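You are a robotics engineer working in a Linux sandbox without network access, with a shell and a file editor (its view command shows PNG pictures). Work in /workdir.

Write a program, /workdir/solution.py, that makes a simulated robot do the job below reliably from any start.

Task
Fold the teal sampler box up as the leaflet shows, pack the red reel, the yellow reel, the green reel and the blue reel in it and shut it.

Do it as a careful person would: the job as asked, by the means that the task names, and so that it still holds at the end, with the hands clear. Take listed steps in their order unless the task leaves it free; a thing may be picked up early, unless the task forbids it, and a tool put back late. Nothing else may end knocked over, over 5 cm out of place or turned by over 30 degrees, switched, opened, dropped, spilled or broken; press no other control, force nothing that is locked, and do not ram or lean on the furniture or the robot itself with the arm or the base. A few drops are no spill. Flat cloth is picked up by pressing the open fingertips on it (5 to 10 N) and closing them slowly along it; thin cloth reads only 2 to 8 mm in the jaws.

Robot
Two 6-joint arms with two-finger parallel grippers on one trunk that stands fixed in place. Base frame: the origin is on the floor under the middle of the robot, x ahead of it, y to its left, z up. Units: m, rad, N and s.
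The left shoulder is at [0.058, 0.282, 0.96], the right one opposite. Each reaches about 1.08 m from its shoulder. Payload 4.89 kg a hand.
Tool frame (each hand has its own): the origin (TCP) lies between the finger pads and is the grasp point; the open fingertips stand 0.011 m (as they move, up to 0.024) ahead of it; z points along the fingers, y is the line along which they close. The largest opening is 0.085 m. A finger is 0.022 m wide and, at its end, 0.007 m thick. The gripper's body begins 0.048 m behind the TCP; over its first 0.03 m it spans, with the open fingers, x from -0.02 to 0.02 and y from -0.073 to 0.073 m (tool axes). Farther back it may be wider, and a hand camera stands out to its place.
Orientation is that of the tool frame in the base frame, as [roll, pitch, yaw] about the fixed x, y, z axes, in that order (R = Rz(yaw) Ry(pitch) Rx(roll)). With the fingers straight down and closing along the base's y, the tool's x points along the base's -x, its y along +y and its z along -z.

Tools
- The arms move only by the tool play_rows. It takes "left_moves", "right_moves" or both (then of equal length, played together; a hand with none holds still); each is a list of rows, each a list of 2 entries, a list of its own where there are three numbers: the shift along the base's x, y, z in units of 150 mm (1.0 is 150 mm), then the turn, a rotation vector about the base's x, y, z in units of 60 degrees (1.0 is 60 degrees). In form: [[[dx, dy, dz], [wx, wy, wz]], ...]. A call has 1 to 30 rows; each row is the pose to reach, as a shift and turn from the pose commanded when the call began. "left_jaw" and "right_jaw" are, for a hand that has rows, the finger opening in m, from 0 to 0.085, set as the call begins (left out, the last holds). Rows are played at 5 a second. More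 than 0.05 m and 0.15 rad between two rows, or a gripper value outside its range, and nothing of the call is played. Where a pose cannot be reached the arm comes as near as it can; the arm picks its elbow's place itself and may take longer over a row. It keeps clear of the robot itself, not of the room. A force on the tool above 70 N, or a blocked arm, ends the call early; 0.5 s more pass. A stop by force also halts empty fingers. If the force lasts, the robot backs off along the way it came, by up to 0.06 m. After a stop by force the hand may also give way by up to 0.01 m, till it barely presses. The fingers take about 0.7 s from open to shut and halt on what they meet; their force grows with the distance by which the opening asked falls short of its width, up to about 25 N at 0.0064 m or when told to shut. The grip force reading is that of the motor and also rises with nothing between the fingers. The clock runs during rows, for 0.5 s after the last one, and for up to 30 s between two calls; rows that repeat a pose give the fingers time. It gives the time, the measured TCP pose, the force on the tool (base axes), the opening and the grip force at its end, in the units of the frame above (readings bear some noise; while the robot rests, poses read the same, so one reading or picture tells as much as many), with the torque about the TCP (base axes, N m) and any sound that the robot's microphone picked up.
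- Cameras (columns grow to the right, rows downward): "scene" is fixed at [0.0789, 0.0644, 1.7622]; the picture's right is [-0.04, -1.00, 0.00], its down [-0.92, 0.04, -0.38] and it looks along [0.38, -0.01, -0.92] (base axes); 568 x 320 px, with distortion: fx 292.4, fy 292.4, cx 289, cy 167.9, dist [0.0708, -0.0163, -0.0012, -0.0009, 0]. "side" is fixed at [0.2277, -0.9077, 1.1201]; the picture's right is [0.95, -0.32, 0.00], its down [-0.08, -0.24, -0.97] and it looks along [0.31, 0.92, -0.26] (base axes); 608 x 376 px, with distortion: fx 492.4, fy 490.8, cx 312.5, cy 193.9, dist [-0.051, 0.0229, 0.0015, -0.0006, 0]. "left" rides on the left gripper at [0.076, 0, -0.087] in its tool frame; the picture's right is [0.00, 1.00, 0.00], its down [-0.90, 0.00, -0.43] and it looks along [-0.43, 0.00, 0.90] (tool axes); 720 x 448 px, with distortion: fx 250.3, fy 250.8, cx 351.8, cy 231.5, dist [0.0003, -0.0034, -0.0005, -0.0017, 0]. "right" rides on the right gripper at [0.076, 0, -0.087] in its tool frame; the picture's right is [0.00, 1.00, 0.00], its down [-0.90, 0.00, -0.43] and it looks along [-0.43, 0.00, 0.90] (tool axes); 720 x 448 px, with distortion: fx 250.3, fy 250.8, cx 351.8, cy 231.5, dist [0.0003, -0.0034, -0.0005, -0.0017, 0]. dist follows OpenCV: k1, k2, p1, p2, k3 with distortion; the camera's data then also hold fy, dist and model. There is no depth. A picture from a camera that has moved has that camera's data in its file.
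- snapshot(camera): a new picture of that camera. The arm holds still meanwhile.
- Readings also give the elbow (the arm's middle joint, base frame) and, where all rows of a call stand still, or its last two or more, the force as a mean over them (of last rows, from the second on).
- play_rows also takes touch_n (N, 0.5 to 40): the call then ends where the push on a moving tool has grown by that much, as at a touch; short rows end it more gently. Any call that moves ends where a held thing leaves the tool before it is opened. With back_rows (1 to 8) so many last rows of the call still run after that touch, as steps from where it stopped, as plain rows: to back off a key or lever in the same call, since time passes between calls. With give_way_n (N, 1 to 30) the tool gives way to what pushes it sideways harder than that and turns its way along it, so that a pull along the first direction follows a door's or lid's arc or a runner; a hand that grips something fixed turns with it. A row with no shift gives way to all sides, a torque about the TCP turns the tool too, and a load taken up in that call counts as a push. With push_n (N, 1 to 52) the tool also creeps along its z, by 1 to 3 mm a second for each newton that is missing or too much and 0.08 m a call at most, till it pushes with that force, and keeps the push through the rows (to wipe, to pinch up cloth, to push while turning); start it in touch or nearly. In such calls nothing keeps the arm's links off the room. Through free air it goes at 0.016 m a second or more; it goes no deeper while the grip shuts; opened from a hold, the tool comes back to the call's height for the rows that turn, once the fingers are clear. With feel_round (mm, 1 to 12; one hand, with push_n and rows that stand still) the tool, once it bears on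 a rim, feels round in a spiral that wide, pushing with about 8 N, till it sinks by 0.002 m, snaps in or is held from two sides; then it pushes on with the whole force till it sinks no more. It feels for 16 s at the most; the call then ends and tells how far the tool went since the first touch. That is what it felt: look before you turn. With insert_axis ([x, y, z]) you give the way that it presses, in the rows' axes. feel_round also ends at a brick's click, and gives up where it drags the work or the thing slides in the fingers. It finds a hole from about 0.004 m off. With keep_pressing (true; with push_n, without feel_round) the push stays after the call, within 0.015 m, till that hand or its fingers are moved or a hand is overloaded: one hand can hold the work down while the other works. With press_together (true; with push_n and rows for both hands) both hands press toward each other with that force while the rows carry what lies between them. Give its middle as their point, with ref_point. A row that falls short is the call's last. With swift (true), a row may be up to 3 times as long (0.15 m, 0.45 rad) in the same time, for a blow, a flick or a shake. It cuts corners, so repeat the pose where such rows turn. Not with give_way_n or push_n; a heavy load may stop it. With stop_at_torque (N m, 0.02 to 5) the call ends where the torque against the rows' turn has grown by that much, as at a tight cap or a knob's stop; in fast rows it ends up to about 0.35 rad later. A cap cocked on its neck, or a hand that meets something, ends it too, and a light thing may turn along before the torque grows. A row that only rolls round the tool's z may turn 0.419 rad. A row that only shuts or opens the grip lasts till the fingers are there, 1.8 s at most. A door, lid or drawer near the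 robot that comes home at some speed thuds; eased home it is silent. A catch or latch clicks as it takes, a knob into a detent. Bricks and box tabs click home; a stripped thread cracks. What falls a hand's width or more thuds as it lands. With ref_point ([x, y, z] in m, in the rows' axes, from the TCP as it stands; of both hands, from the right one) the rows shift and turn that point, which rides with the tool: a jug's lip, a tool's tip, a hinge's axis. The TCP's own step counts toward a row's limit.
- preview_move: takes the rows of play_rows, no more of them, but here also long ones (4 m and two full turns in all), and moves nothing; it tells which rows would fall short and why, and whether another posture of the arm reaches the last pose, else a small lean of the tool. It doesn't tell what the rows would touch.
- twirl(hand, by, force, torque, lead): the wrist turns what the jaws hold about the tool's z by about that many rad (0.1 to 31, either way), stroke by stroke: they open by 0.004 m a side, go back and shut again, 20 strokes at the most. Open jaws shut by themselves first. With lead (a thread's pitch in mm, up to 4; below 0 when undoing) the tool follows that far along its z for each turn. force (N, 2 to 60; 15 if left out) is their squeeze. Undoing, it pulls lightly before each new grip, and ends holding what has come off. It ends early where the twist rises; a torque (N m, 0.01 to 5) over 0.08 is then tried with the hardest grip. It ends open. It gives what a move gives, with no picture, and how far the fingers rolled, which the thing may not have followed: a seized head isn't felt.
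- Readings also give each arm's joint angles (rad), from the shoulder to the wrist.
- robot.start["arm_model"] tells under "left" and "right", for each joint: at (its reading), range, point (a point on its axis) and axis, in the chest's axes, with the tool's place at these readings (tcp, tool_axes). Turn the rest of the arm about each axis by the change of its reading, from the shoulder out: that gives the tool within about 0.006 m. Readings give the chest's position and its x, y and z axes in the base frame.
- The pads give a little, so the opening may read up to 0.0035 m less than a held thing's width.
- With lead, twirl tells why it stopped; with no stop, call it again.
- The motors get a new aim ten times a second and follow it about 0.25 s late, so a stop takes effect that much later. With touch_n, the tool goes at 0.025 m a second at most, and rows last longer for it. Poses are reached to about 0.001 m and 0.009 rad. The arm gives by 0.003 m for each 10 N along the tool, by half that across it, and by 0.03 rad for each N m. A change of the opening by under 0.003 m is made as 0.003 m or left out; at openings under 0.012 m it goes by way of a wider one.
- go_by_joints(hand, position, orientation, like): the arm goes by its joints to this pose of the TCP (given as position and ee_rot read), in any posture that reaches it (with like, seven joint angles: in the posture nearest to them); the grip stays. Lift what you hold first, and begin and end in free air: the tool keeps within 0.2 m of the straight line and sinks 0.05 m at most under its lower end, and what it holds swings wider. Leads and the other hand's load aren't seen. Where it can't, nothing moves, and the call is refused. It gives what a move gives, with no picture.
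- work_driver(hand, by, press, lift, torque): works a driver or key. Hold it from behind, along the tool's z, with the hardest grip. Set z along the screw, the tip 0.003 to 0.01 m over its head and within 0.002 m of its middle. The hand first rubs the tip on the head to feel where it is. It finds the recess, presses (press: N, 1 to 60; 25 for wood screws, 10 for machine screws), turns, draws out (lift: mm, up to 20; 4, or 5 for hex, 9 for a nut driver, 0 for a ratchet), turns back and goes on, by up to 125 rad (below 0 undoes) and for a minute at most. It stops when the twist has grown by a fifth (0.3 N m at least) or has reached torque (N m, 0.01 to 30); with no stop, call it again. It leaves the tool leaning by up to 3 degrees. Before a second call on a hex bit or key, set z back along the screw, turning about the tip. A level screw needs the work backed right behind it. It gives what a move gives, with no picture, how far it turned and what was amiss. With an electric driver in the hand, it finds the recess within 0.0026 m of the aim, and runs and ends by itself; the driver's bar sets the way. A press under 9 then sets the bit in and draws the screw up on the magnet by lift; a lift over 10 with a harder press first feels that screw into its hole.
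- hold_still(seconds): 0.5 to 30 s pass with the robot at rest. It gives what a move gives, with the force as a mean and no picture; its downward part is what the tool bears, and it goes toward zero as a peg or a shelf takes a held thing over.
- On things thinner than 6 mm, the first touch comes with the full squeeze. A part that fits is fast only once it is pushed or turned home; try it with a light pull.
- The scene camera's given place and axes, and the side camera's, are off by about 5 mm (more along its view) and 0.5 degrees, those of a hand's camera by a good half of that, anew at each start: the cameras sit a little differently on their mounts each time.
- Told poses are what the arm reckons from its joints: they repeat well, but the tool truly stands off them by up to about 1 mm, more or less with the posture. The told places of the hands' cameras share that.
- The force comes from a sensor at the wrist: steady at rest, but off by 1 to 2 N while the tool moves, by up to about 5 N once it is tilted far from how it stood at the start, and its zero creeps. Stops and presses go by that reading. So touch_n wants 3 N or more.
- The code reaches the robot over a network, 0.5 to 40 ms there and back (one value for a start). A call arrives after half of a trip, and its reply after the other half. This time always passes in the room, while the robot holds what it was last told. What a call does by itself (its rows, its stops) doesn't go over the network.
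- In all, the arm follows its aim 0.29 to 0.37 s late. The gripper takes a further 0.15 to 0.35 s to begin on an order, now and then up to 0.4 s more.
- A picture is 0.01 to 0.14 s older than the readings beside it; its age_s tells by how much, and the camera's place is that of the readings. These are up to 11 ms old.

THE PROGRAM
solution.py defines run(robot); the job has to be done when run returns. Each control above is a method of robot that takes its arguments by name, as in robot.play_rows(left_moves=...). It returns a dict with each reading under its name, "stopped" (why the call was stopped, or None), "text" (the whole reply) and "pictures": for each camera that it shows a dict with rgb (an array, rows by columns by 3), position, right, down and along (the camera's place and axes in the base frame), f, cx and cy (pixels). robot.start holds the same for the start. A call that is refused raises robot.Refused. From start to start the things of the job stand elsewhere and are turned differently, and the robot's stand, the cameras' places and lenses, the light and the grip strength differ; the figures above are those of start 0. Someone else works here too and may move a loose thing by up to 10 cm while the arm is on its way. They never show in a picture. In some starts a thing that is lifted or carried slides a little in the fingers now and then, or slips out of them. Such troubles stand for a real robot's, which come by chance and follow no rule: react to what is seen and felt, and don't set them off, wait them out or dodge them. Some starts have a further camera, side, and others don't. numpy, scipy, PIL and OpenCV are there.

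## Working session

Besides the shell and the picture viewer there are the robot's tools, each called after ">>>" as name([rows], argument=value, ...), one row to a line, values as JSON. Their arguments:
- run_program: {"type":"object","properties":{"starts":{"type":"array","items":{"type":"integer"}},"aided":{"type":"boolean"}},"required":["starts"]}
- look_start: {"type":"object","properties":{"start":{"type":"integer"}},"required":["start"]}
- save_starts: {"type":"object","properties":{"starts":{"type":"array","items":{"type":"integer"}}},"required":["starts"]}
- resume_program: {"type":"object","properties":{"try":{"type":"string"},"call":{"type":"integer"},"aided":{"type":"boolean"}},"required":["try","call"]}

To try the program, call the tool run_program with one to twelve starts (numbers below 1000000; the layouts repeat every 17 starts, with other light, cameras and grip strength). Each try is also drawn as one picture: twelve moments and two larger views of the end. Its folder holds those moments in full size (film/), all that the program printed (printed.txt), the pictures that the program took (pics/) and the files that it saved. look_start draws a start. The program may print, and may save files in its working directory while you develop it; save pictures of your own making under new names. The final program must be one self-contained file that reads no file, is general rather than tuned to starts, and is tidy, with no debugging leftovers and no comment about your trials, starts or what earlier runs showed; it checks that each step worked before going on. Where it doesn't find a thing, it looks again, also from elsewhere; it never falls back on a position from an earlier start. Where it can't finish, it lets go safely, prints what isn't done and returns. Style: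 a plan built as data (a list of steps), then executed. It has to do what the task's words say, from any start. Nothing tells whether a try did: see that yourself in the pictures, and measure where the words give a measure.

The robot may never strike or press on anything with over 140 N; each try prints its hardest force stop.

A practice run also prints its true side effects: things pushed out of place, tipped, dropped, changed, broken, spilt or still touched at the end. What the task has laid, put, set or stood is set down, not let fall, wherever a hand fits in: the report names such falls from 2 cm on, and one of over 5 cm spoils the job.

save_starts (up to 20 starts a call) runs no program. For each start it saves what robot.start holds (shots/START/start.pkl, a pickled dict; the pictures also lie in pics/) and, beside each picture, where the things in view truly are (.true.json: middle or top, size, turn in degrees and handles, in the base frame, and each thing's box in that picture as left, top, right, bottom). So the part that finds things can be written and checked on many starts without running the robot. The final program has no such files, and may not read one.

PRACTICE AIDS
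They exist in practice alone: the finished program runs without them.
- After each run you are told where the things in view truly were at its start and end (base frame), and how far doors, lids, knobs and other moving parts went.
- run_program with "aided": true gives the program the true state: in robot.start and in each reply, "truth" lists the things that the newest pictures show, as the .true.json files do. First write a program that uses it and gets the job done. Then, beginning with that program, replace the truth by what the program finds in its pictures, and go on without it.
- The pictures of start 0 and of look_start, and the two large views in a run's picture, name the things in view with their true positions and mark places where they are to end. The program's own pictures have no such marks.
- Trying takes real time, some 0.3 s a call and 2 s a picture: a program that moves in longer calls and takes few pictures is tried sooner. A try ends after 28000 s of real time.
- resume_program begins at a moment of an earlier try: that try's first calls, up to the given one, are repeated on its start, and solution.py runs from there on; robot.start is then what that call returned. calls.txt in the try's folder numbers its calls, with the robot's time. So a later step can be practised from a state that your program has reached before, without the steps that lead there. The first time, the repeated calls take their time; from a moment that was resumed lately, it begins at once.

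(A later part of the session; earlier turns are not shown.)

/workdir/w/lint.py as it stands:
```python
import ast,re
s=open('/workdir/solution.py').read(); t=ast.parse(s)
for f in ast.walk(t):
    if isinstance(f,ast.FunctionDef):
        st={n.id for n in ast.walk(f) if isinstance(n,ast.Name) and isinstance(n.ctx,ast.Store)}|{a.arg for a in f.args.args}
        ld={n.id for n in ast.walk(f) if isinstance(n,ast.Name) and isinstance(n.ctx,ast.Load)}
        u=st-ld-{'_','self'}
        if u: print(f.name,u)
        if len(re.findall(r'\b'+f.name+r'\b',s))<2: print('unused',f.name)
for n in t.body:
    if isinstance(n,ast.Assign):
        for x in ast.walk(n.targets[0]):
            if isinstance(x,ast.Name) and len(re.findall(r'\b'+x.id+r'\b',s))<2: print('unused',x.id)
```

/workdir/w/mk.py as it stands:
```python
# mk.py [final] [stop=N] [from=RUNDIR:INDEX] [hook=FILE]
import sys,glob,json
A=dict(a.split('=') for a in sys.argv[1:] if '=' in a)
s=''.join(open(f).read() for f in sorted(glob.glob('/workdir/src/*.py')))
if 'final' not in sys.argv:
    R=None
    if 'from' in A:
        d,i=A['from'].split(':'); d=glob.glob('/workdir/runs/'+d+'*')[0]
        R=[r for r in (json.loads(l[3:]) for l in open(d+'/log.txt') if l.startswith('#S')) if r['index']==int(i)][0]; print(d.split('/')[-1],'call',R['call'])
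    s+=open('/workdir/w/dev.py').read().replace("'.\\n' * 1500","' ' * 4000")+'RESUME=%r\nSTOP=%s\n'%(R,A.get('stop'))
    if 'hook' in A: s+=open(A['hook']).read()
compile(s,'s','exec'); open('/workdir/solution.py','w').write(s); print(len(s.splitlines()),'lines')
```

```bash
cd /workdir && python3 w/mk.py final && python3 w/lint.py; awk 'length>120' solution.py | head; wc -l solution.py; cp solution.py bak/final_056.py; grep -n "truth\|open(\|imwrite\|pickle" solution.py | head
```

```text
1328 lines
make_room {'attempt'}
raise_back {'attempt'}
shut_lid {'attempt'}
unused run
1328 solution.py
```

```bash
cd /workdir && sed -n 1,420p solution.py
```

```text
"""Fold the teal sampler box, pack the four reels in it and shut it.

Lengths are in mm and angles in degrees, except where they go to the robot.
The box has its own axes: u across it toward the robot's right, v toward the
lid and w up from the table, with the origin under the middle of its floor.
"""
from collections import namedtuple

import cv2
import numpy as np
from scipy import ndimage
from scipy.optimize import least_squares
from scipy.spatial.transform import Rotation

HANDS = ("left", "right")
SIGN = {"left": -1, "right": 1}
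OTHER = {"left": "right", "right": "left"}
COLOURS = ("red", "yellow", "green", "blue")
UP = np.array([0.0, 0.0, 1.0])


class Failed(Exception):
    """A step could not be done."""


def unit(vector):
    return np.asarray(vector, float) / np.linalg.norm(vector, axis=-1, keepdims=True)


def cos_sin(degrees):
    return np.cos(np.radians(degrees)), np.sin(np.radians(degrees))


def at_height(points, height):
    points = np.asarray(points, float)
    return np.concatenate([points, np.full(points.shape[:-1] + (1,), height)], -1)


# ---------------------------------------------------------------- the things

CARD = 3.0
WALL = 45.3
REEL_RADIUS, REEL_HEIGHT = 22.0, 32.0
STAND_FRONT = 188.0


class Panel:
    """A panel of the flat blank: its crease, the way out from it, and the edges that can show."""

    def __init__(self, parent, crease, out, length, *cuts):
        self.parent, self.length = parent, length
        self.crease, self.out = np.array(crease, float), np.array(out, float)
        self.cuts = [np.array(cut, float) for cut in cuts]
        self.outline = np.concatenate(self.cuts)


def make_panels():
    def both_ends(*cut):
        return cut, [(-u, v) for u, v in cut[::-1]]

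    def all_round(*cut):
        return list(cut) + both_ends(*cut)[1]

    panels = {
        "floor": Panel(None, (0, 0), (0, 1), 0, all_round((83.2, 71.5), (83.2, -73.2))),
        "front wall": Panel("floor", (0, -71.5), (0, -1), WALL, *both_ends((82, -71.5), (82, -116.8))),
        "wall top": Panel("front wall", (0, -116.8), (0, -1), 6.2, all_round((79, -123), (79, -115.8))),
        "inner wall": Panel("wall top", (0, -123), (0, -1), 42.8, all_round(
            (78.5, -123), (75.5, -165.8), (60, -165.8), (60, -168.8), (29, -168.8), (29, -165.8))),
        "back wall": Panel("floor", (0, 71.5), (0, 1), WALL, *both_ends((81, 71.5), (81, 116.8))),
        "lid": Panel("back wall", (0, 116.8), (0, 1), 133.2, [(77, 116.8)], [(77, 250)], [(-77, 250)], [(-77, 116.8)]),
        "flap": Panel("lid", (0, 250), (0, 1), 36, all_round((71.6, 250), (60, 285.7))),
    }
    for hand, s in SIGN.items():
        def mirrored(*cut):
            return [(s * u, v) for u, v in cut]

        side = hand + " side"
        panels[side] = Panel("floor", (s * 81.5, 0), (s, 0), 45, mirrored((81.5, -68.5)),
                             mirrored((126.3, -68.5), (126.3, 68.5)), mirrored((81.5, 68.5)))
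        panels[hand + " front ear"] = Panel(side, (s * 104, -68.5), (0, -1), 57, mirrored(
            (124.5, -68.5), (124.5, -107), (114, -126.6), (84, -126.6)), mirrored((84, -68.5)))
        panels[hand + " back ear"] = Panel(side, (s * 104, 68.5), (0, 1), 51, mirrored(
            (124.5, 68.5), (124.5, 101), (114, 120), (84, 120)), mirrored((84, 68.5)))
        panels[hand + " wing"] = Panel("lid", (s * 77, 196), (s, 0), 36.5, mirrored(
            (77, 122.5), (90, 127.7), (102, 140), (113.6, 162.5), (113.6, 228.5), (77, 242)))
    return panels


PANELS = make_panels()


class Box:
    """Where the box lies and how far each of its creases is folded."""

    def __init__(self, x, y, heading, table):
        self.pose = np.array([x, y, heading], float)
        self.table = table
        self.facing = 1 if cos_sin(heading)[0] > 0 else -1
        self.angles = dict.fromkeys(PANELS, 0.0)

    def axes(self, pose=None):
        c, s = cos_sin((self.pose if pose is None else pose)[2])
        return np.array([[self.facing * s, -self.facing * c, 0], [c, s, 0], [0, 0, 1]])

    def to_base(self, points, pose=None):
        x, y, _ = self.pose if pose is None else pose
        return np.asarray(points, float) @ self.axes(pose) + (x, y, self.table)

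    def from_base(self, points):
        return (np.asarray(points, float) - (*self.pose[:2], self.table)) @ self.axes().T

    def folded(self, name, points, angles=None):
        """Where points of a panel, given as on the flat blank, are once it is folded."""
        angles = {**self.angles, **(angles or {})}
        while PANELS[name].parent:
            panel = PANELS[name]
            if angles[name]:
                pivot = at_height(panel.crease, CARD / 2)
                axis = np.cross(at_height(panel.out, 0), UP)
                turn = Rotation.from_rotvec(axis * np.radians(angles[name])).as_matrix()
                points = (points - pivot) @ turn.T + pivot
            name = panel.parent
        return points


# -------------------------------------------------------------------- seeing

class View:
    """A picture with its camera, a hand's own fingers blacked out.

    A mount is the shift and turn of a camera from its told place, in its own axes.
    """

    def __init__(self, camera, picture, mounts, opening=0):
        self.camera, self.mounts = camera, mounts
        self.place = 1000 * np.array(picture["position"], float)
        self.axes = np.array([picture[k] for k in ("right", "down", "along")], float)
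        self.focal = np.array([picture["f"], picture.get("fy", picture["f"])])
        self.centre = np.array([picture["cx"], picture["cy"]])
        self.dist = (list(picture.get("dist", ())) + [0] * 5)[:5]
        self.rgb = cv2.GaussianBlur(np.asarray(picture["rgb"], np.float32), (0, 0), 0.6)
        if camera in HANDS:
            rows, columns = np.indices(self.rgb.shape[:2])
            aside = np.abs(columns - self.centre[0]) / self.focal[0] - opening / 240
            below = (rows - self.centre[1]) / self.focal[1]
            hidden = (below > 0.06) & (aside < 0.12) | (below > 0.13 + 0.62 * np.maximum(aside, 0))
            self.rgb[hidden & ((aside > -0.04) | (below > 0.45))] = 0

    def project(self, points, mount=None):
        mount = self.mounts.get(self.camera, np.zeros(6)) if mount is None else mount
        turn = Rotation.from_rotvec(np.radians(mount[3:])).as_matrix()
        local = ((np.asarray(points) - self.place) @ self.axes.T - mount[:3]) @ turn
        depth = np.maximum(local[..., 2], 1.0)
        x, y = np.clip(local[..., 0] / depth, -2, 2), np.clip(local[..., 1] / depth, -2, 2)
        k1, k2, p1, p2, k3 = self.dist
        r2 = np.minimum(x * x + y * y, 3.5)
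        scale = 1 + r2 * (k1 + r2 * (k2 + r2 * k3))
        bent = np.stack([x * scale + 2 * p1 * x * y + p2 * (r2 + 2 * x * x),
                         y * scale + 2 * p2 * x * y + p1 * (r2 + 2 * y * y)], -1)
        return bent * self.focal + self.centre

    def at_pixels(self, pixels):
        """The colours at a two-dimensional array of pixels; black outside the picture."""
        return cv2.remap(self.rgb, pixels.astype(np.float32), None, cv2.INTER_LINEAR)

    def at_points(self, points):
        return self.at_pixels(self.project(points))


def tealness(rgb):
    """From 0 to 1: how much a colour is that of the card's face."""
    r, g, b = np.moveaxis(rgb, -1, 0)
    lead = (np.minimum(g, 1.25 * b) - r) / (np.maximum(g, b) + 8)
    return np.clip((lead - 0.1) / 0.25, 0, 1) * (b < 1.45 * g)


def grid(low, high, step):
    """Points that cover a rectangle, indexed by x and then y."""
    xs, ys = (np.arange(a, b, step) for a, b in zip(low, high))
    return np.stack(np.meshgrid(xs, ys, indexing="ij"), -1).astype(float)


def search_box(views, heights, headings=range(0, 360, 4), angles=None):
    """The best match of the box's shape, folded by these angles, with the teal in the views: (score, box)."""
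    step, reach = 6, 44
    cells = grid((0, -800), (1200, 800), step)
    middle = np.array([0, 59, 0])
    outlines = [Box(0, 0, 0, 0).folded(name, at_height(panel.outline, CARD), angles) for name, panel in PANELS.items()]
    rise = np.median(np.concatenate(outlines)[:, 2])
    shapes = []
    for heading in headings:
        axes = Box(0, 0, heading, 0).axes()
        shape = np.zeros((2 * reach + 1,) * 2, np.uint8)
        for outline in outlines:
            corners = ((outline - middle) @ axes)[:, 1::-1] / step + reach
            cv2.fillPoly(shape, [np.round(corners * 16).astype(np.int32)], 1, shift=4)
        rim = cv2.dilate(shape, np.ones((9, 9), np.uint8)) - shape
        shapes.append((heading, axes, (shape.astype(np.float32) - rim) / np.float32(shape.sum())))
    best = (-1, None)
    for height in heights:
        seen = [tealness(view.at_points(at_height(cells, height + rise))) for view in views]
        teal = ((np.max(seen, 0) + np.mean(seen, 0)) / 2).astype(np.float32)
        for heading, axes, shape in shapes:
            _, score, _, (j, i) = cv2.minMaxLoc(cv2.matchTemplate(teal, shape, cv2.TM_CCORR))
            if score > best[0]:
                best = (score, Box(*(cells[i + reach, j + reach] - (middle @ axes)[:2]), heading, height))
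    return best


def cut_points(name, spacing=4):
    """Points along a panel's cut edges on the flat blank, and the way out of the panel at each."""
    panel, points, outward = PANELS[name], [], []
    for cut in panel.cuts:
        for a, b in zip(cut, cut[1:]):
            length = np.linalg.norm(b - a)
            way = (b - a) / length
            normal = np.array([way[1], -way[0]])
            normal *= np.sign(normal @ (a - panel.outline.mean(0)))
            for distance in np.arange(3, length - 2.9, spacing):
                points.append(a + way * distance)
                outward.append(normal)
    return np.reshape(points, (-1, 2)), np.reshape(outward, (-1, 2))


CUTS = {name: cut_points(name) for name in PANELS}


def face_edges(box, view, names, angles=None):
    """The edges of those faces of the panels which the view sees.

    Gives points in the box's axes, their pixels, the way out across the edge in the
    picture, and how many pixels a millimetre of the face spans that way.
    """
    parts = []
    for name in names:
        middle, out = at_height(CUTS[name][0], CARD / 2), at_height(CUTS[name][1], 0)
        marks = np.stack([middle, middle + UP, middle + out, middle + np.cross(out, UP)])
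        parts.append(box.folded(name, marks, angles))
    middle, *neighbours = np.concatenate(parts, 1)
    upward, outward, lengthwise = neighbours - middle
    points = middle + upward * CARD / 2 * np.sign(np.sum((box.from_base(view.place) - middle) * upward, 1))[:, None]
    pixels, beyond, along = view.project(box.to_base([points, points + outward, points + lengthwise]))
    normal = (along - pixels)[:, ::-1] * (1, -1) / (np.linalg.norm(along - pixels, axis=1)[:, None] + 1e-9)
    spread = np.sum(normal * (beyond - pixels), 1)
    return points, pixels, normal * np.sign(spread)[:, None], np.abs(spread)


def covered(box, view, pixels):
    """Which of these pixels the box fills."""
    shape = np.zeros(view.rgb.shape[:2], np.uint8)
    for name, panel in PANELS.items():
        corners = view.project(box.to_base(box.folded(name, at_height(panel.outline, CARD / 2))))
        cv2.fillPoly(shape, [np.round(corners).astype(np.int32)], 1)
    return cv2.remap(shape, pixels[None].astype(np.float32), None, cv2.INTER_NEAREST)[0] > 0


def match_edges(box, view, names, reach):
    """Pair points on the panels' edges with the pixels, within reach mm, where the teal ends."""
    points, pixels, normal, spread = face_edges(box, view, names)
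    span = np.maximum(2.5, reach * spread)
    offsets = np.arange(-np.ceil(span.max()) - 3, np.ceil(span.max()) + 3.1, 0.5)
    colours = view.at_pixels(pixels[:, None] + offsets[:, None] * normal[:, None])
    teal, lead = tealness(colours), colours @ np.array([-1, 0.5, 0.5])
    drop = lead[:, 2:-6] - lead[:, 6:-2]
    offsets = offsets[4:-4]
    likely = ((teal[:, :-8] > 0.6) & (teal[:, 8:] < 0.4) & (colours[:, 8:].max(-1) > 30)
              & (np.abs(offsets) <= span[:, None]))
    best = np.clip(np.argmax(drop * likely, 1), 1, len(offsets) - 2)
    each = np.arange(len(points))
    before, peak, after = (drop[each, best + k] for k in (-1, 0, 1))
    found = offsets[best] + 0.25 * np.clip((after - before) / np.maximum(2 * peak - before - after, 1e-3), -2, 2)
    # A cut edge is brown and shows against anything; a crease only shows against the table.
    cut = np.repeat([name not in ("floor", "wall top") for name in names], [len(CUTS[name][0]) for name in names])
    good = likely[each, best] & (peak > 6) & (spread > 0.15) & (cut | ~covered(box, view, pixels + 4 * normal))
    return points[good], (pixels + found[:, None] * normal)[good], normal[good]


def fit_box(box, views, names, reaches=(6, 2.5, 1), mounts=False, table=False):
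    """Move the box, and if asked the cameras' mounts and the table's height, onto the edges seen.

    Gives how many edge points agree with the result across u and across v.
    """
    known = views[0].mounts
    for reach in reaches:
        matches = [match_edges(box, view, names, reach) for view in views]
        start = np.concatenate([box.pose, [0]] + [known[hand] for hand in HANDS if mounts])

        def misses(x):
            lift = UP * x[3] * table
            trial = dict(zip(HANDS, x[4:].reshape(-1, 6)))
            return np.concatenate([
                np.sum((view.project(box.to_base(points, x[:3]) + lift, trial.get(view.camera)) - pixels) * normal, 1)
                for view, (points, pixels, normal) in zip(views, matches)])

        def cost(x):
            width = max(0.5, reach / 3)
            miss = misses(x)
            soft = np.sign(miss) * width * np.sqrt(np.log1p((miss / width) ** 2))
            return np.concatenate([soft, 0.05 * (x - start)[:4], (x[4:].reshape(-1, 2, 3) / [[3], [0.3]]).ravel()])

        x = start + least_squares(lambda change: cost(start + change), 0 * start, method="lm", max_nfev=300).x
        agreeing = np.abs(misses(x)) < 1
        box.pose, box.table = x[:3], box.table + x[3] * table
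        known.update(zip(HANDS, x[4:].reshape(-1, 6)))
    shifted = [np.abs(misses(np.concatenate([x[:2] + axis[:2], x[2:3], [0], x[4:]]))
                      - misses(np.concatenate([x[:3], [0], x[4:]]))) for axis in box.axes()[:2]]
    return np.sum(agreeing & (shifted[0] > shifted[1])), np.sum(agreeing & (shifted[0] <= shifted[1]))


def best_angles(box, views, names, candidates):
    """Of these sets of angles, the one at which the panels' edges best match those in the views."""
    scores, counts = 0, 15
    for view in views:
        _, pixels, normal, spread = map(np.stack, zip(*(face_edges(box, view, names, angles) for angles in candidates)))
        inside, outside = view.at_pixels(pixels - 1.6 * normal), view.at_pixels(pixels + 1.6 * normal)
        seen = (inside.max(-1) > 0) & (outside.max(-1) > 0)
        change = np.log((outside + 10) / (inside + 10))
        browner = np.clip((change[..., 0] - change[..., 2]) / 0.6, 0, 1)
        contrast = np.minimum(np.abs(change).max(-1) / 0.4, 1)
        scores += np.sum(seen * tealness(inside) * (3 * browner + contrast) / 4 * np.minimum(0.5 + 2 * spread, 1), 1)
        counts += seen.sum(1)
    return candidates[np.argmax(scores / counts)]


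def lid_angle(box, views):
    """The lid's angle at which two views agree best about its print, and how well, up to 1."""
    face = at_height(grid((-68, 128), (68, 240), 1.5), 0)
    best = (0, 0)
    for angle in np.arange(60, 100, 0.5):
        points = box.to_base(box.folded("lid", face, {"back wall": 89, "lid": angle}))
        shades = [view.at_points(points).sum(-1) for view in views]
        seen = ndimage.minimum_filter(np.minimum(*shades), 13) > 0
        if seen.mean() > 0.3:
            details = [(ndimage.uniform_filter(shade, 3) - ndimage.uniform_filter(shade, 13))[seen] for shade in shades]
            best = max(best, (np.corrcoef(details)[0, 1], angle))
    return best[::-1]


def find_border(views, box, heading, known):
    """The line where all views see the table's wood end, that way from the blank: (way out, distance along it).

    Only what lies beyond the box's floor, within the known borders and off the robot's stand counts.
    """
    middle = box.to_base((0, 59, 0))[:2]
    distances = np.arange(0, 450, 2.0)
    best = (0.1, np.array(cos_sin(heading)), distances[-1])
    for turn in np.arange(-4.5, 4.6, 0.75):
        way = np.array(cos_sin(heading + turn))
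        cells = middle + distances[:, None, None] * way + np.arange(-220, 221, 5)[:, None] * way[::-1] * (1, -1)
        counts = np.all([(cells - box.pose[:2]) @ way > 70, cells[..., 0] > STAND_FRONT,
                         *(cells @ out < distance for out, distance in known)], 0)
        scores, weights = 0, 0.5
        for view in views:
            colours = view.at_points(at_height(cells, box.table))
            plain = counts & ndimage.minimum_filter1d((colours.max(-1) > 0) & (tealness(colours) < 0.1), 9, axis=0)
            wood = np.roll((colours[..., 0] > 1.1 * colours[..., 2]) & (colours[..., 0] > 45), 3, 0)
            shades = np.log(colours + 12)
            steps = [np.abs(np.roll(shades, span, 0) - np.roll(shades, -span, 0)).max(-1) for span in (1, 5, 12, 24)]
            contrast = np.minimum(np.min(steps, 0) / 0.2, 1) ** 2
            share = ndimage.maximum_filter1d(np.sum(plain * wood * contrast, 1) / (plain.sum(1) + 5), 3)
            weight = np.minimum(plain.sum(1) / 30, 1)
            scores, weights = scores + weight * np.sqrt(share), weights + weight
        scores = ndimage.gaussian_filter1d(scores / weights, 1)[24:-24] ** 2
        if scores.max() > best[0]:
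            best = (scores.max(), way, distances[24 + np.argmax(scores)])
    return best[1], best[2] + middle @ best[1]


def thread_colours(rgb):
    """Which pixels have the colour of each reel's thread."""
    r, g, b = np.moveaxis(rgb + 4, -1, 0)
    return {"red": (g < 0.34 * r) & (b < 0.34 * r) & (r > 25),
            "yellow": (b < 0.32 * g) & (g > 0.4 * r) & (g < 0.97 * r) & (r > 40),
            "green": (g > 1.1 * r) & (b < 0.66 * g) & (r > 0.3 * g) & (g > 22),
            "blue": (b > 1.45 * g) & (b > 1.7 * r) & (b > 25)}


def ring(inner, outer, step):
    count = int(outer / step) + 1
    radius = np.hypot(*np.mgrid[-count:count + 1, -count:count + 1]) * step
    inside = ((radius >= inner) & (radius <= outer)).astype(np.float32)
    return inside / inside.sum()


def find_reel_tops(views, height, low, high):
    """Places between low and high where a plain wooden disc with a dark hole lies at this height."""
    step = 1.0
    cells = grid(low, high, step)
    total, weights = 0, 1e-9
    for view in views:
        colours = view.at_points(at_height(cells, height))
        shade = colours.min(-1)
        face = cv2.filter2D(shade, -1, ring(8, 18, step)) + 5
        rough = np.sqrt(np.maximum(cv2.filter2D((shade + 5) ** 2, -1, ring(8, 18, step)) - face ** 2, 0))
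        score = np.clip((face - cv2.filter2D(shade + 5, -1, ring(0, 3.2, step)) - 1.5 * rough) / face, 0, 1)
        seen = cv2.filter2D(np.float32(colours.max(-1) > 40), -1, ring(8, 18, step)) > 0.97
        drop = view.place[2] - height
        weight = seen * (drop / (np.sum((cells - view.place[:2]) ** 2, -1) + drop ** 2)) ** 2
        total, weights = total + weight * score, weights + weight
    score = total / weights
    tops = []
    for i, j in np.argwhere((score == ndimage.maximum_filter(score, 31)) & (score > 0.2)):
        near = np.s_[max(i - 3, 0):i + 4, max(j - 3, 0):j + 4]
        weight = np.maximum(score[near] - 0.6 * score[i, j], 0)
        tops.append(np.sum(cells[near] * weight[..., None], (0, 1)) / weight.sum())
    return tops


def thread_shares(views, place, height):
    """For a reel whose top is at this height, the share of its visible side that has each colour."""
    shares, weights = dict.fromkeys(COLOURS, 0.0), 0.5
    for view in views:
        toward = view.place - (*place, height)
        slant = np.hypot(*toward[:2]) / np.linalg.norm(toward)
        around = np.arctan2(toward[1], toward[0]) + np.linspace(-0.7, 0.7, 9)
        rim = place + (REEL_RADIUS - 2) * np.stack([np.cos(around), np.sin(around)], -1)
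        colours = view.at_points(np.stack([at_height(rim, height - depth) for depth in range(12, 27, 2)]))
        if slant > 0.22 and colours.max(-1).min() > 0:
            weight = slant * REEL_HEIGHT * view.focal[0] / np.linalg.norm(toward)
```

```bash
cd /workdir && sed -n 420,860p solution.py
```

```text
            weight = slant * REEL_HEIGHT * view.focal[0] / np.linalg.norm(toward)
            weights += weight
            for colour, match in thread_colours(colours).items():
                shares[colour] += weight * match.mean()
    return {colour: share / weights for colour, share in shares.items()}


def thread_cover(views, colour, middles, axes):
    """For each pose of a reel: how well, up to 1, its thread matches a patch of this colour in the views."""
    def circles(normals):
        level = unit(np.cross(normals, (0.6, 0.8, 0.1)))[:, None]
        c, s = cos_sin(np.arange(0, 360, 24)[:, None])
        return c * level + s * np.cross(normals[:, None], level)

    outward = np.tile(circles(axes), (1, 5, 1))
    lengthwise = np.repeat(np.arange(-12, 13, 6), 15)[:, None] * axes[:, None]
    points = middles[:, None] + (REEL_RADIUS - 1.5) * outward + lengthwise
    cover = 0
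    for view in views:
        toward = unit(view.place - middles)
        area = np.maximum(np.sum(outward * toward[:, None], -1), 0) * np.pi
        colours = view.at_points(points)
        unhidden = (colours.max(-1) > 0) & (tealness(colours) < 0.5)
        around = thread_colours(view.at_points(middles[:, None] + 34 * circles(toward)))[colour]
        cover += np.mean(area * np.where(thread_colours(colours)[colour], 1, -0.4 * unhidden), 1) - 2 * around.mean(1)
    return cover / len(views)


def fit_reel(views, colour, table, low, high):
    """The best pose between low and high for a reel that may lie in any way: (cover, middle, axis)."""
    cells = np.concatenate([at_height(grid(low, high, 8), table + w) for w in (14, 28, 50)])
    seeds = cells[np.any([thread_colours(view.at_points(cells))[colour] for view in views], 0)]
    if not len(seeds):
        return 0, None, None
    chance = np.random.default_rng(0)
    middles, axes = seeds, 0 * seeds
    for spread, count in ((10, 12000), (7, 3000), (5, 1500), (3, 1000), (2, 600), (1, 600)):
        picks = chance.integers(len(middles), size=count)
        middles = middles[picks] + chance.normal(0, spread, (count, 3))
        middles[:, 2] = np.maximum(middles[:, 2], table + REEL_HEIGHT / 2)
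        axes = unit(axes[picks] + chance.normal(0, spread / 20, (count, 3)))
        cover = thread_cover(views, colour, middles, axes)
        best = np.argsort(-cover)[:count // 50]
        middles, axes = middles[best], axes[best]
    return cover.max(), middles[0], axes[0] * np.copysign(1, axes[0, 2])


# -------------------------------------------------------------------- moving

def tip_ahead(opening):
    """How far the fingertips stand ahead of the TCP; they swing on links."""
    link = 57.15
    return 24 - link + np.sqrt(link ** 2 - (opening / 2 - 5.3) ** 2)


def tool_turn(camera_way, lean):
    """Fingers down, the camera toward camera_way, the wrist leaning toward lean by its length."""
    x = unit(camera_way)
    upright = Rotation.from_matrix(np.stack([x, np.cross(-UP, x), -UP], 1))
    return Rotation.from_rotvec(np.cross(UP, np.radians(lean))) * upright


def swing(hand, start, goal):
    """The rotation vector from start to goal, the way round that keeps the camera off the other hand."""
    turn = (goal * start.inv()).as_rotvec()
    inward = SIGN[hand] * (Rotation.from_rotvec(turn / 2) * start).apply((1, 0, 0))[1]
    return turn - 2 * np.pi * unit(turn) if np.linalg.norm(turn) > 1.5 and inward > 0.5 else turn


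def hand_gap(points, tip, camera_way, opening):
    """How far the nearest of these points stays from an upright hand."""
    x, y, up = np.array([camera_way, np.cross(UP, camera_way), UP]) @ (points - tip).T
    span = np.interp(up, (0, 35, 70), (opening / 2 + 7, opening / 2 + 17, 72))
    back = np.interp(up, (35, 45, 95, 105), (11, 20, 20, 45))
    front = np.interp(up, (35, 45, 80, 90), (11, 20, 20, 100))
    return np.max([np.abs(y) - span, x - front, -x - back, -up], 0).min()


class Arms:
    """Plays paths of the fingertips. A pose is (tip in the base frame, rotation)."""

    def __init__(self, robot):
        self.robot, self.reading = robot, robot.start
        self.jaw = {hand: min(self.opening(hand), 85) for hand in HANDS}
        self.aim = {hand: self.tcp(hand) for hand in HANDS}
        self.zero = dict.fromkeys(HANDS, 0)
        self.clicks = 0

    def tcp(self, hand):
        return (1000 * np.array(self.reading[hand + "_position"]),
                Rotation.from_euler("xyz", self.reading[hand + "_ee_rot"]))

    def pose(self, hand):
        place, turn = self.tcp(hand)
        return place + turn.apply(UP * tip_ahead(self.jaw[hand])), turn

    def stretch(self, hand):
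        """How far the hand is from its shoulder, seen from above."""
        return np.linalg.norm(self.tcp(hand)[0][:2] - (58, -282 * SIGN[hand]))

    def opening(self, hand):
        return 1000 * self.reading[hand + "_opening"]

    def force(self, hand):
        reading = self.reading.get(hand + "_mean force", self.reading[hand + "_contact_force"])
        return np.array(reading) - self.zero[hand]

    def settle(self):
        """With both hands at rest in free air: zero the forces and drop any drift of the aims."""
        for hand in HANDS:
            self.zero[hand] += self.force(hand)
            (place, turn), (aim, facing) = self.tcp(hand), self.aim[hand]
            if np.linalg.norm(place - aim) > 1.2 or (turn * facing.inv()).magnitude() > 0.012:
                self.aim[hand] = place, turn

    def note(self, reply):
        self.reading = reply
        self.clicks += sum(line.count("click") for line in reply["text"].splitlines() if line.startswith("heard"))

    def wait(self, seconds):
        self.note(self.robot.hold_still(seconds=seconds))

    def rows(self, paths, step):
        """TCP poses along the paths, a row apart, the hands passing their waypoints together."""
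        ahead = {hand: UP * tip_ahead(self.jaw[hand]) for hand in paths}
        now = {hand: (self.aim[hand][0] + self.aim[hand][1].apply(ahead[hand]), self.aim[hand][1]) for hand in paths}
        rows = {hand: [] for hand in paths}
        for index in range(max(map(len, paths.values()))):
            goal = {hand: path[min(index, len(path) - 1)] for hand, path in paths.items()}
            shift = {hand: goal[hand][0] - now[hand][0] for hand in paths}
            turn = {hand: swing(hand, now[hand][1], goal[hand][1]) for hand in paths}
            count = 1 + int(max(max(np.linalg.norm(shift[hand]) / step, np.linalg.norm(turn[hand]) / 0.14)
                                for hand in paths))
            for hand in paths:
                for share in np.arange(1, count + 1) / count:
                    rotation = Rotation.from_rotvec(turn[hand] * share) * now[hand][1]
                    rows[hand].append((now[hand][0] + shift[hand] * share - rotation.apply(ahead[hand]), rotation))
            now = goal
        return rows

    def move(self, paths, step=40, rest=0, jaws=None, **options):
        """Follow the paths at step mm a row. Gives the reason if the robot stopped early."""
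        for hand, opening in (jaws or {}).items():
            self.jaw[hand] = opening
            options[hand + "_jaw"] = opening / 1000
        rows = {hand: way + way[-1:] * rest for hand, way in self.rows(paths, step).items()}
        while any(rows.values()):
            for hand, way in rows.items():
                origin, facing = self.aim[hand]
                options[hand + "_moves"] = [
                    [((place - origin) / 150).tolist(), ((turn * facing.inv()).as_rotvec() * 3 / np.pi).tolist()]
                    for place, turn in way[:30]]
            self.note(self.robot.play_rows(**options))
            if self.reading["stopped"]:
                self.aim = {hand: self.tcp(hand) for hand in HANDS}
                return self.reading["stopped"]
            for hand, way in rows.items():
                self.aim[hand], rows[hand] = way[:30][-1], way[30:]
            short = [hand for hand in paths if hand + " hand out of reach" in self.reading["text"]
                     and np.linalg.norm(self.tcp(hand)[0] - self.aim[hand][0]) > 2]
            if short:
                self.aim.update({hand: self.tcp(hand) for hand in short})
                return "the arm doesn't reach there"
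        return None


# ------------------------------------------------------------- the workplace

class Bench:
    """The robot at its table, with what it knows of the box, the reels and the room around them."""

    def __init__(self, robot):
        self.robot, self.arms = robot, Arms(robot)
        self.mounts = {hand: np.zeros(6) for hand in HANDS}
        self.box, self.borders, self.views = None, [], []
        self.reels, self.tops, self.packed = {}, [], {}
        self.latched = False

    def pose(self, hand, u, v, w, lean=(0, 0), camera=None):
        """A fingertip pose given in the box's axes; the camera points outward unless told otherwise."""
        axes = self.box.axes()[:2]
        return self.box.to_base((u, v, w)), tool_turn((camera or (SIGN[hand], 0)) @ axes, lean @ axes)

    def hold_down(self, hand, place, lean, force, toward=(0, 0)):
        """Press a leaning finger on the card. The arm gives, and strays forward as it does, so aim deep and short."""
        depth = force / 2.6
        tip, turn = self.pose(hand, *np.add(place, toward), CARD + 3 - depth, lean)
        self.go({hand: [(tip - (0.2 * depth, 0, 0), turn)]}, step=4)

    def tip(self, hand):
        return self.box.from_base(self.arms.pose(hand)[0])

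    def force(self, hand):
        return self.box.axes() @ self.arms.force(hand)

    def above(self, hand, w):
        """The hand's pose, raised to at least this height."""
        place, turn = self.arms.pose(hand)
        return place + UP * max(0, w - self.tip(hand)[2]), turn

    def go(self, paths, **options):
        """Follow the paths; raises Failed if something is in the way."""
        stopped = self.arms.move(paths, **options)
        if stopped:
            raise Failed(stopped)

    def touch(self, paths):
        """Follow the paths slowly till a hand meets something; tells whether one did."""
        return bool(self.arms.move(paths, step=5, touch_n=4))

    def grip(self, hand, opening, pose=None):
        """Open or shut the fingers, their tips staying in place; gives the opening reached."""
        self.arms.move({hand: [pose or self.arms.pose(hand)]}, jaws={hand: opening}, rest=4)
        return self.arms.opening(hand)

    def rise(self, w, hands=HANDS):
        for _ in range(3):
            if min(self.tip(hand)[2] for hand in hands) > w - 3:
                return
            self.arms.move({hand: [self.above(hand, w)] for hand in hands}, step=25)

    def snapshots(self, *cameras):
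        return [View(camera, self.robot.snapshot(camera=camera)["pictures"][camera], self.mounts,
                     self.arms.opening(camera) if camera in HANDS else 0) for camera in cameras]

    def hover(self, poses, height=70):
        """Lift the hands to this height, take them to the poses with shut fingers, and look from there."""
        self.go({hand: [self.above(hand, height), pose] for hand, pose in poses.items()},
                jaws=dict.fromkeys(poses, 0), rest=2)
        self.arms.settle()
        self.views = self.snapshots(*poses)
        return self.views

    def overview(self, middle, w, outward):
        """Look down on a place with both hands, their cameras outward or toward the robot."""
        apart = 85 if outward else 115
        return self.hover({hand: (at_height(middle - (0, side * apart), self.box.table + w),
                                  tool_turn((0, -side, 0) if outward else (-1, 0, 0), (0, 0, 0)))
                           for hand, side in SIGN.items()}, w)

    def steady_panels(self):
        """The panels whose edges show, and whose place on the box is sure."""
        def flat(name):
            return name is None or self.box.angles[name] == 0 and flat(PANELS[name].parent)

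        names = [name for name in PANELS if flat(name) and name not in ("floor", "front wall", "wall top", "back wall")]
        return names + ["floor", "wall top", "left side", "right side"] * self.latched

    def locate(self, guess):
        """Fit the box to the newest views, from near this pose; tells whether it is there."""
        best, most = self.box.pose, 0
        for reaches in ((8, 3, 1), (16, 8, 3, 1), (28, 16, 8, 3, 1)):
            self.box.pose = guess
            across, along = fit_box(self.box, self.views, self.steady_panels(), reaches)
            if across >= 48 and along >= 22 and across + along > 1.1 * most:
                best, most = self.box.pose, across + along
        self.box.pose = best
        return most > 0

    def look(self, v=0):
        """Find the box and the reels by it from close above; if it isn't where it was, from farther off."""
        self.hover({hand: self.pose(hand, 85 * side, v, 125) for hand, side in SIGN.items()})
        others = [(0, 0), (-60, 60), (-60, -60)]
        found = self.locate(self.box.pose)
        while not found and others:
            self.overview(self.box.to_base((0, 30, 0))[:2] + others.pop(0), 215, True)
            headings = self.box.pose[2] + np.arange(-45, 46, 3)
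            found = self.locate(search_box(self.views, [self.box.table], headings, self.box.angles)[1].pose)
        if not found:
            raise Failed("the box isn't to be seen")
        self.spot_reels(self.views, self.box.to_base((0, 59, 0))[:2], 300)

    def spot_reels(self, views, middle, reach):
        """Note the reels that stand within reach of a place; gives the colours made out."""
        height = self.box.table + REEL_HEIGHT
        self.tops = find_reel_tops(views, height, middle - reach, middle + reach)
        best = {}
        for top in self.tops:
            share, colour = max((share, colour) for colour, share in thread_shares(views, top, height).items())
            if share > best.get(colour, 0.12):
                best[colour], self.reels[colour] = share, top
        return set(best)

    def intrusion(self, points, gap, margins):
        """By how much points come nearer than gap to a reel, or than the margins to the table's borders."""
        points = np.asarray(points)[..., :2]
        reels = [REEL_RADIUS + gap - np.linalg.norm(points - reel, axis=-1)
                 for reel in [*self.reels.values(), *self.tops]]
        borders = [points @ way - distance + margin for (way, distance), margin in zip(self.borders, margins)]
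        return np.maximum(np.max(reels + borders, 0), 0)

    def outline(self, count):
        """Points along the rims of all panels as they stand now, in the base frame."""
        rims = [self.box.folded(name, at_height(np.linspace(a, b, count), CARD))
                for name, panel in PANELS.items() for a, b in zip(panel.outline, np.roll(panel.outline, 1, 0))]
        return self.box.to_base(np.concatenate(rims))


def survey(bench, attempt):
    """Find the blank, the reels, the table's height and borders, and how the hands' cameras sit."""
    def out_of_view(hand):
        place, turn = bench.arms.pose(hand)
        return [(place + UP * 40, turn), (at_height((500, -SIGN[hand] * (350 + 60 * attempt)), place[2] + 60), turn)]

    if attempt:
        bench.go({hand: out_of_view(hand) for hand in HANDS})
    scene = bench.snapshots("scene")
    score, box = search_box(scene, range(600, 901, 50))
    if score < 0.45:
        raise Failed("the flat blank isn't to be seen")
    bench.box = box
    views = bench.overview(box.to_base((0, 59, 0))[:2] + (10, 0), 275, False)
    bench.box = box = search_box(views + scene, box.table + np.arange(-75, 101, 25))[1]
    views = views + bench.overview(box.to_base((0, 59, 0))[:2] - (20, 0), 225, True)
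    bench.box = box = search_box(views, box.table + np.arange(-36, 49, 12))[1]
    if min(fit_box(box, views, bench.steady_panels(), (14, 8, 4, 2), mounts=True, table=True)) < 100:
        raise Failed("the pictures don't agree about the blank")

    aside = bench.pose("left", -130, 0, 125)
    bench.go({"left": [aside], "right": [bench.pose("right", 0, 0, 60), bench.pose("right", 0, 0, 18)]})
    touched = bench.touch({"right": [bench.pose("right", 0, 0, w) for w in np.arange(17, -12, -1.5)]})
    box.table += bench.tip("right")[2] - CARD
    if not touched:
        raise Failed("the blank isn't at the height where it was seen")
    fit_box(box, views, bench.steady_panels(), (6, 2, 1), mounts=True)
    bench.borders = []
    for heading in (-90, 180, 0):
        bench.borders.append(find_border(views, box, heading, bench.borders))
    bench.spot_reels(views, box.to_base((0, 59, 0))[:2], 380)
    bench.look()


# ------------------------------------------------------------------- folding

Fold = namedtuple("Fold", "hand half spots lean overbend seconds rests")
Fold.__doc__ = """How a panel that lies flat is folded up.

The hand works with shut fingers, half as thick as given, at one of the spots; each is
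a place on the crease and the place where the other hand, leaning as given, holds the
card down. Card springs back, so the panel is held at the overbend angle for some
seconds, after which it has to rest within the given range.
"""

FOLDS = {
    "inner wall": Fold("right", 6, [((12, -123), (-42, 25))], (-20, 0), None, None, None),
    "flap": Fold("right", 5.5, [((u + 8, 250), (u - 5, 145)) for u in (0, -25, 25)], (-20, -12), 128, 0, (55, 74)),
    **{hand + " side": Fold(hand, 11, [((81.5 * side, v), (-25 * side, v)) for v in (0, -15, 15, -30, 30, -45, 45)],
                            (-15 * side, 0), 158, 6, (82, 96)) for hand, side in SIGN.items()},
    **{hand + " wing": Fold(hand, 11, [((77 * side, v), (-25 * side, v - 10)) for v in (196, 184, 208, 172, 220)],
                            (-15 * side, 0), 174, 2, (90, 104)) for hand, side in SIGN.items()},
}


def spot_costs(bench, name, shifts):
    """How cramped each of a fold's spots would be with the box shifted like this."""
    fold, panel, costs = FOLDS[name], PANELS[name], []
    for rank, (crease, holder) in enumerate(fold.spots):
        finger = bench.box.to_base((*(crease + panel.out * (panel.length + 4 + fold.half)), 0))[:2] + shifts
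        holder = bench.box.to_base((*holder, 0))[:2] + shifts
        costs.append(bench.intrusion(finger, 22, (-100, 15, 38)) + bench.intrusion(holder, 0, (20, 20, 0)) + 0.3 * rank)
    return np.array(costs)


def slide(bench, shift):
    """Draw the box over the table with a finger on its floor."""
    way = bench.box.axes()[:2, :2] @ (shift + 2.5 * unit(shift))
    hand = "right" if way[0] > 0 else "left"
    side = SIGN[hand]

    def finger(share, w):
        return bench.pose(hand, *(share * way - (10 * side, 0)), w, (15 * side, 0))

    bench.go({OTHER[hand]: [bench.pose(OTHER[hand], -190 * side, 0, 125)], hand: [finger(0, 70), finger(0, 10)]})
    bench.go({hand: [finger(0, w) for w in (6, 4, 2.5, 1.5, 1.5)] + [finger(1, 1.5)] * 3 + [finger(1, 10)]}, step=6)
    bench.box.pose = bench.box.pose + (*shift, 0)


def make_room(bench, attempt, names, v):
    """Slide the box to where these folds have the table under them and room for the fingers."""
    shifts = grid((-120, -120), (121, 121), 5).reshape(-1, 2)
    outline = bench.outline(6)[::2, None, :2]
    floor = bench.box.to_base(at_height(PANELS["floor"].outline, 0))[:, None, :2]
    cost = (sum(spot_costs(bench, name, shifts).min(0) for name in names)
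            + bench.intrusion(outline + shifts, 6, (-100, -100, 10)).max(0)
            + bench.intrusion(outline + shifts / 2, 0, (-100, -100, 0)).max(0)
            + 0.5 * bench.intrusion(floor + shifts, 0, (0, 5, 0)).max(0))
    best = np.argmin(cost + 0.04 * np.linalg.norm(shifts, axis=1))
    if cost[len(cost) // 2] - cost[best] < 4:
        return
    goal = bench.box.pose[:2] + shifts[best]
    for _ in range(6):
        shift = goal - bench.box.pose[:2]
        if np.linalg.norm(shift) < 5:
            return
        slide(bench, shift * min(1, 70 / np.linalg.norm(shift)))
        bench.look(v)
    raise Failed("the box doesn't slide")


class Stroke:
    """The poses of a fold's two hands at its roomiest spot, and the moves that all folds share."""

    def __init__(self, bench, name):
        self.bench, self.fold, self.panel = bench, FOLDS[name], PANELS[name]
        self.hand, self.other, self.length = self.fold.hand, OTHER[self.fold.hand], self.panel.length
        self.crease, self.held = self.fold.spots[np.argmin(spot_costs(bench, name, 0))]

    def at(self, out, w):
        """The finger with its near face this far out from the crease."""
        return self.bench.pose(self.hand, *(self.crease + self.panel.out * (out + self.fold.half)), w)

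    def on(self, angle, radius, lower=0):
        """The finger with its corner on the underside of the panel, when that is folded by this angle."""
        c, s = cos_sin(angle)
        return self.at(radius * c + CARD / 2 * s, CARD / 2 * (1 - c) + radius * s - lower)

    def holder(self, w):
        return self.bench.pose(self.other, *self.held, w, self.fold.lean)

    def push(self):
        return self.bench.force(self.hand)[:2] @ self.panel.out

    def set_down(self):
        """Set the finger on the table beside the panel's edge and hold the card down; gives the finger's height."""
        bench, out = self.bench, self.length + 4
        bench.go({self.hand: [self.at(out, 75), self.at(out, 40)], self.other: [self.holder(75), self.holder(40)]})
        bench.touch({self.hand: [self.at(out, w) for w in (5, 3, 2, 1, 0, -1, -2, -3)], self.other: [self.holder(11)]})
        w = bench.tip(self.hand)[2]
        if w > 2:
            raise Failed("something is under the fingers")
        bench.hold_down(self.other, self.held, self.fold.lean, 40, 1.5 * self.panel.out)
        return w

    def pry(self, w, push, top):
        """Press against the flat panel's edge and take it up to the top angle by friction, so that it stays ajar."""
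        bench, radius = self.bench, self.length - push / 3
        # The finger must stay down on the table; the farther the arm is stretched, the more it gives.
        low = w - np.interp(bench.arms.stretch(self.hand), (320, 520), (0.3, 2))
        bench.go({self.hand: [self.at(self.length + 3, low), self.at(self.length, low)]}, step=0.8)
        for _ in range(3):
            bench.go({self.hand: [self.at(radius, low)]}, step=0.8, rest=2)
```

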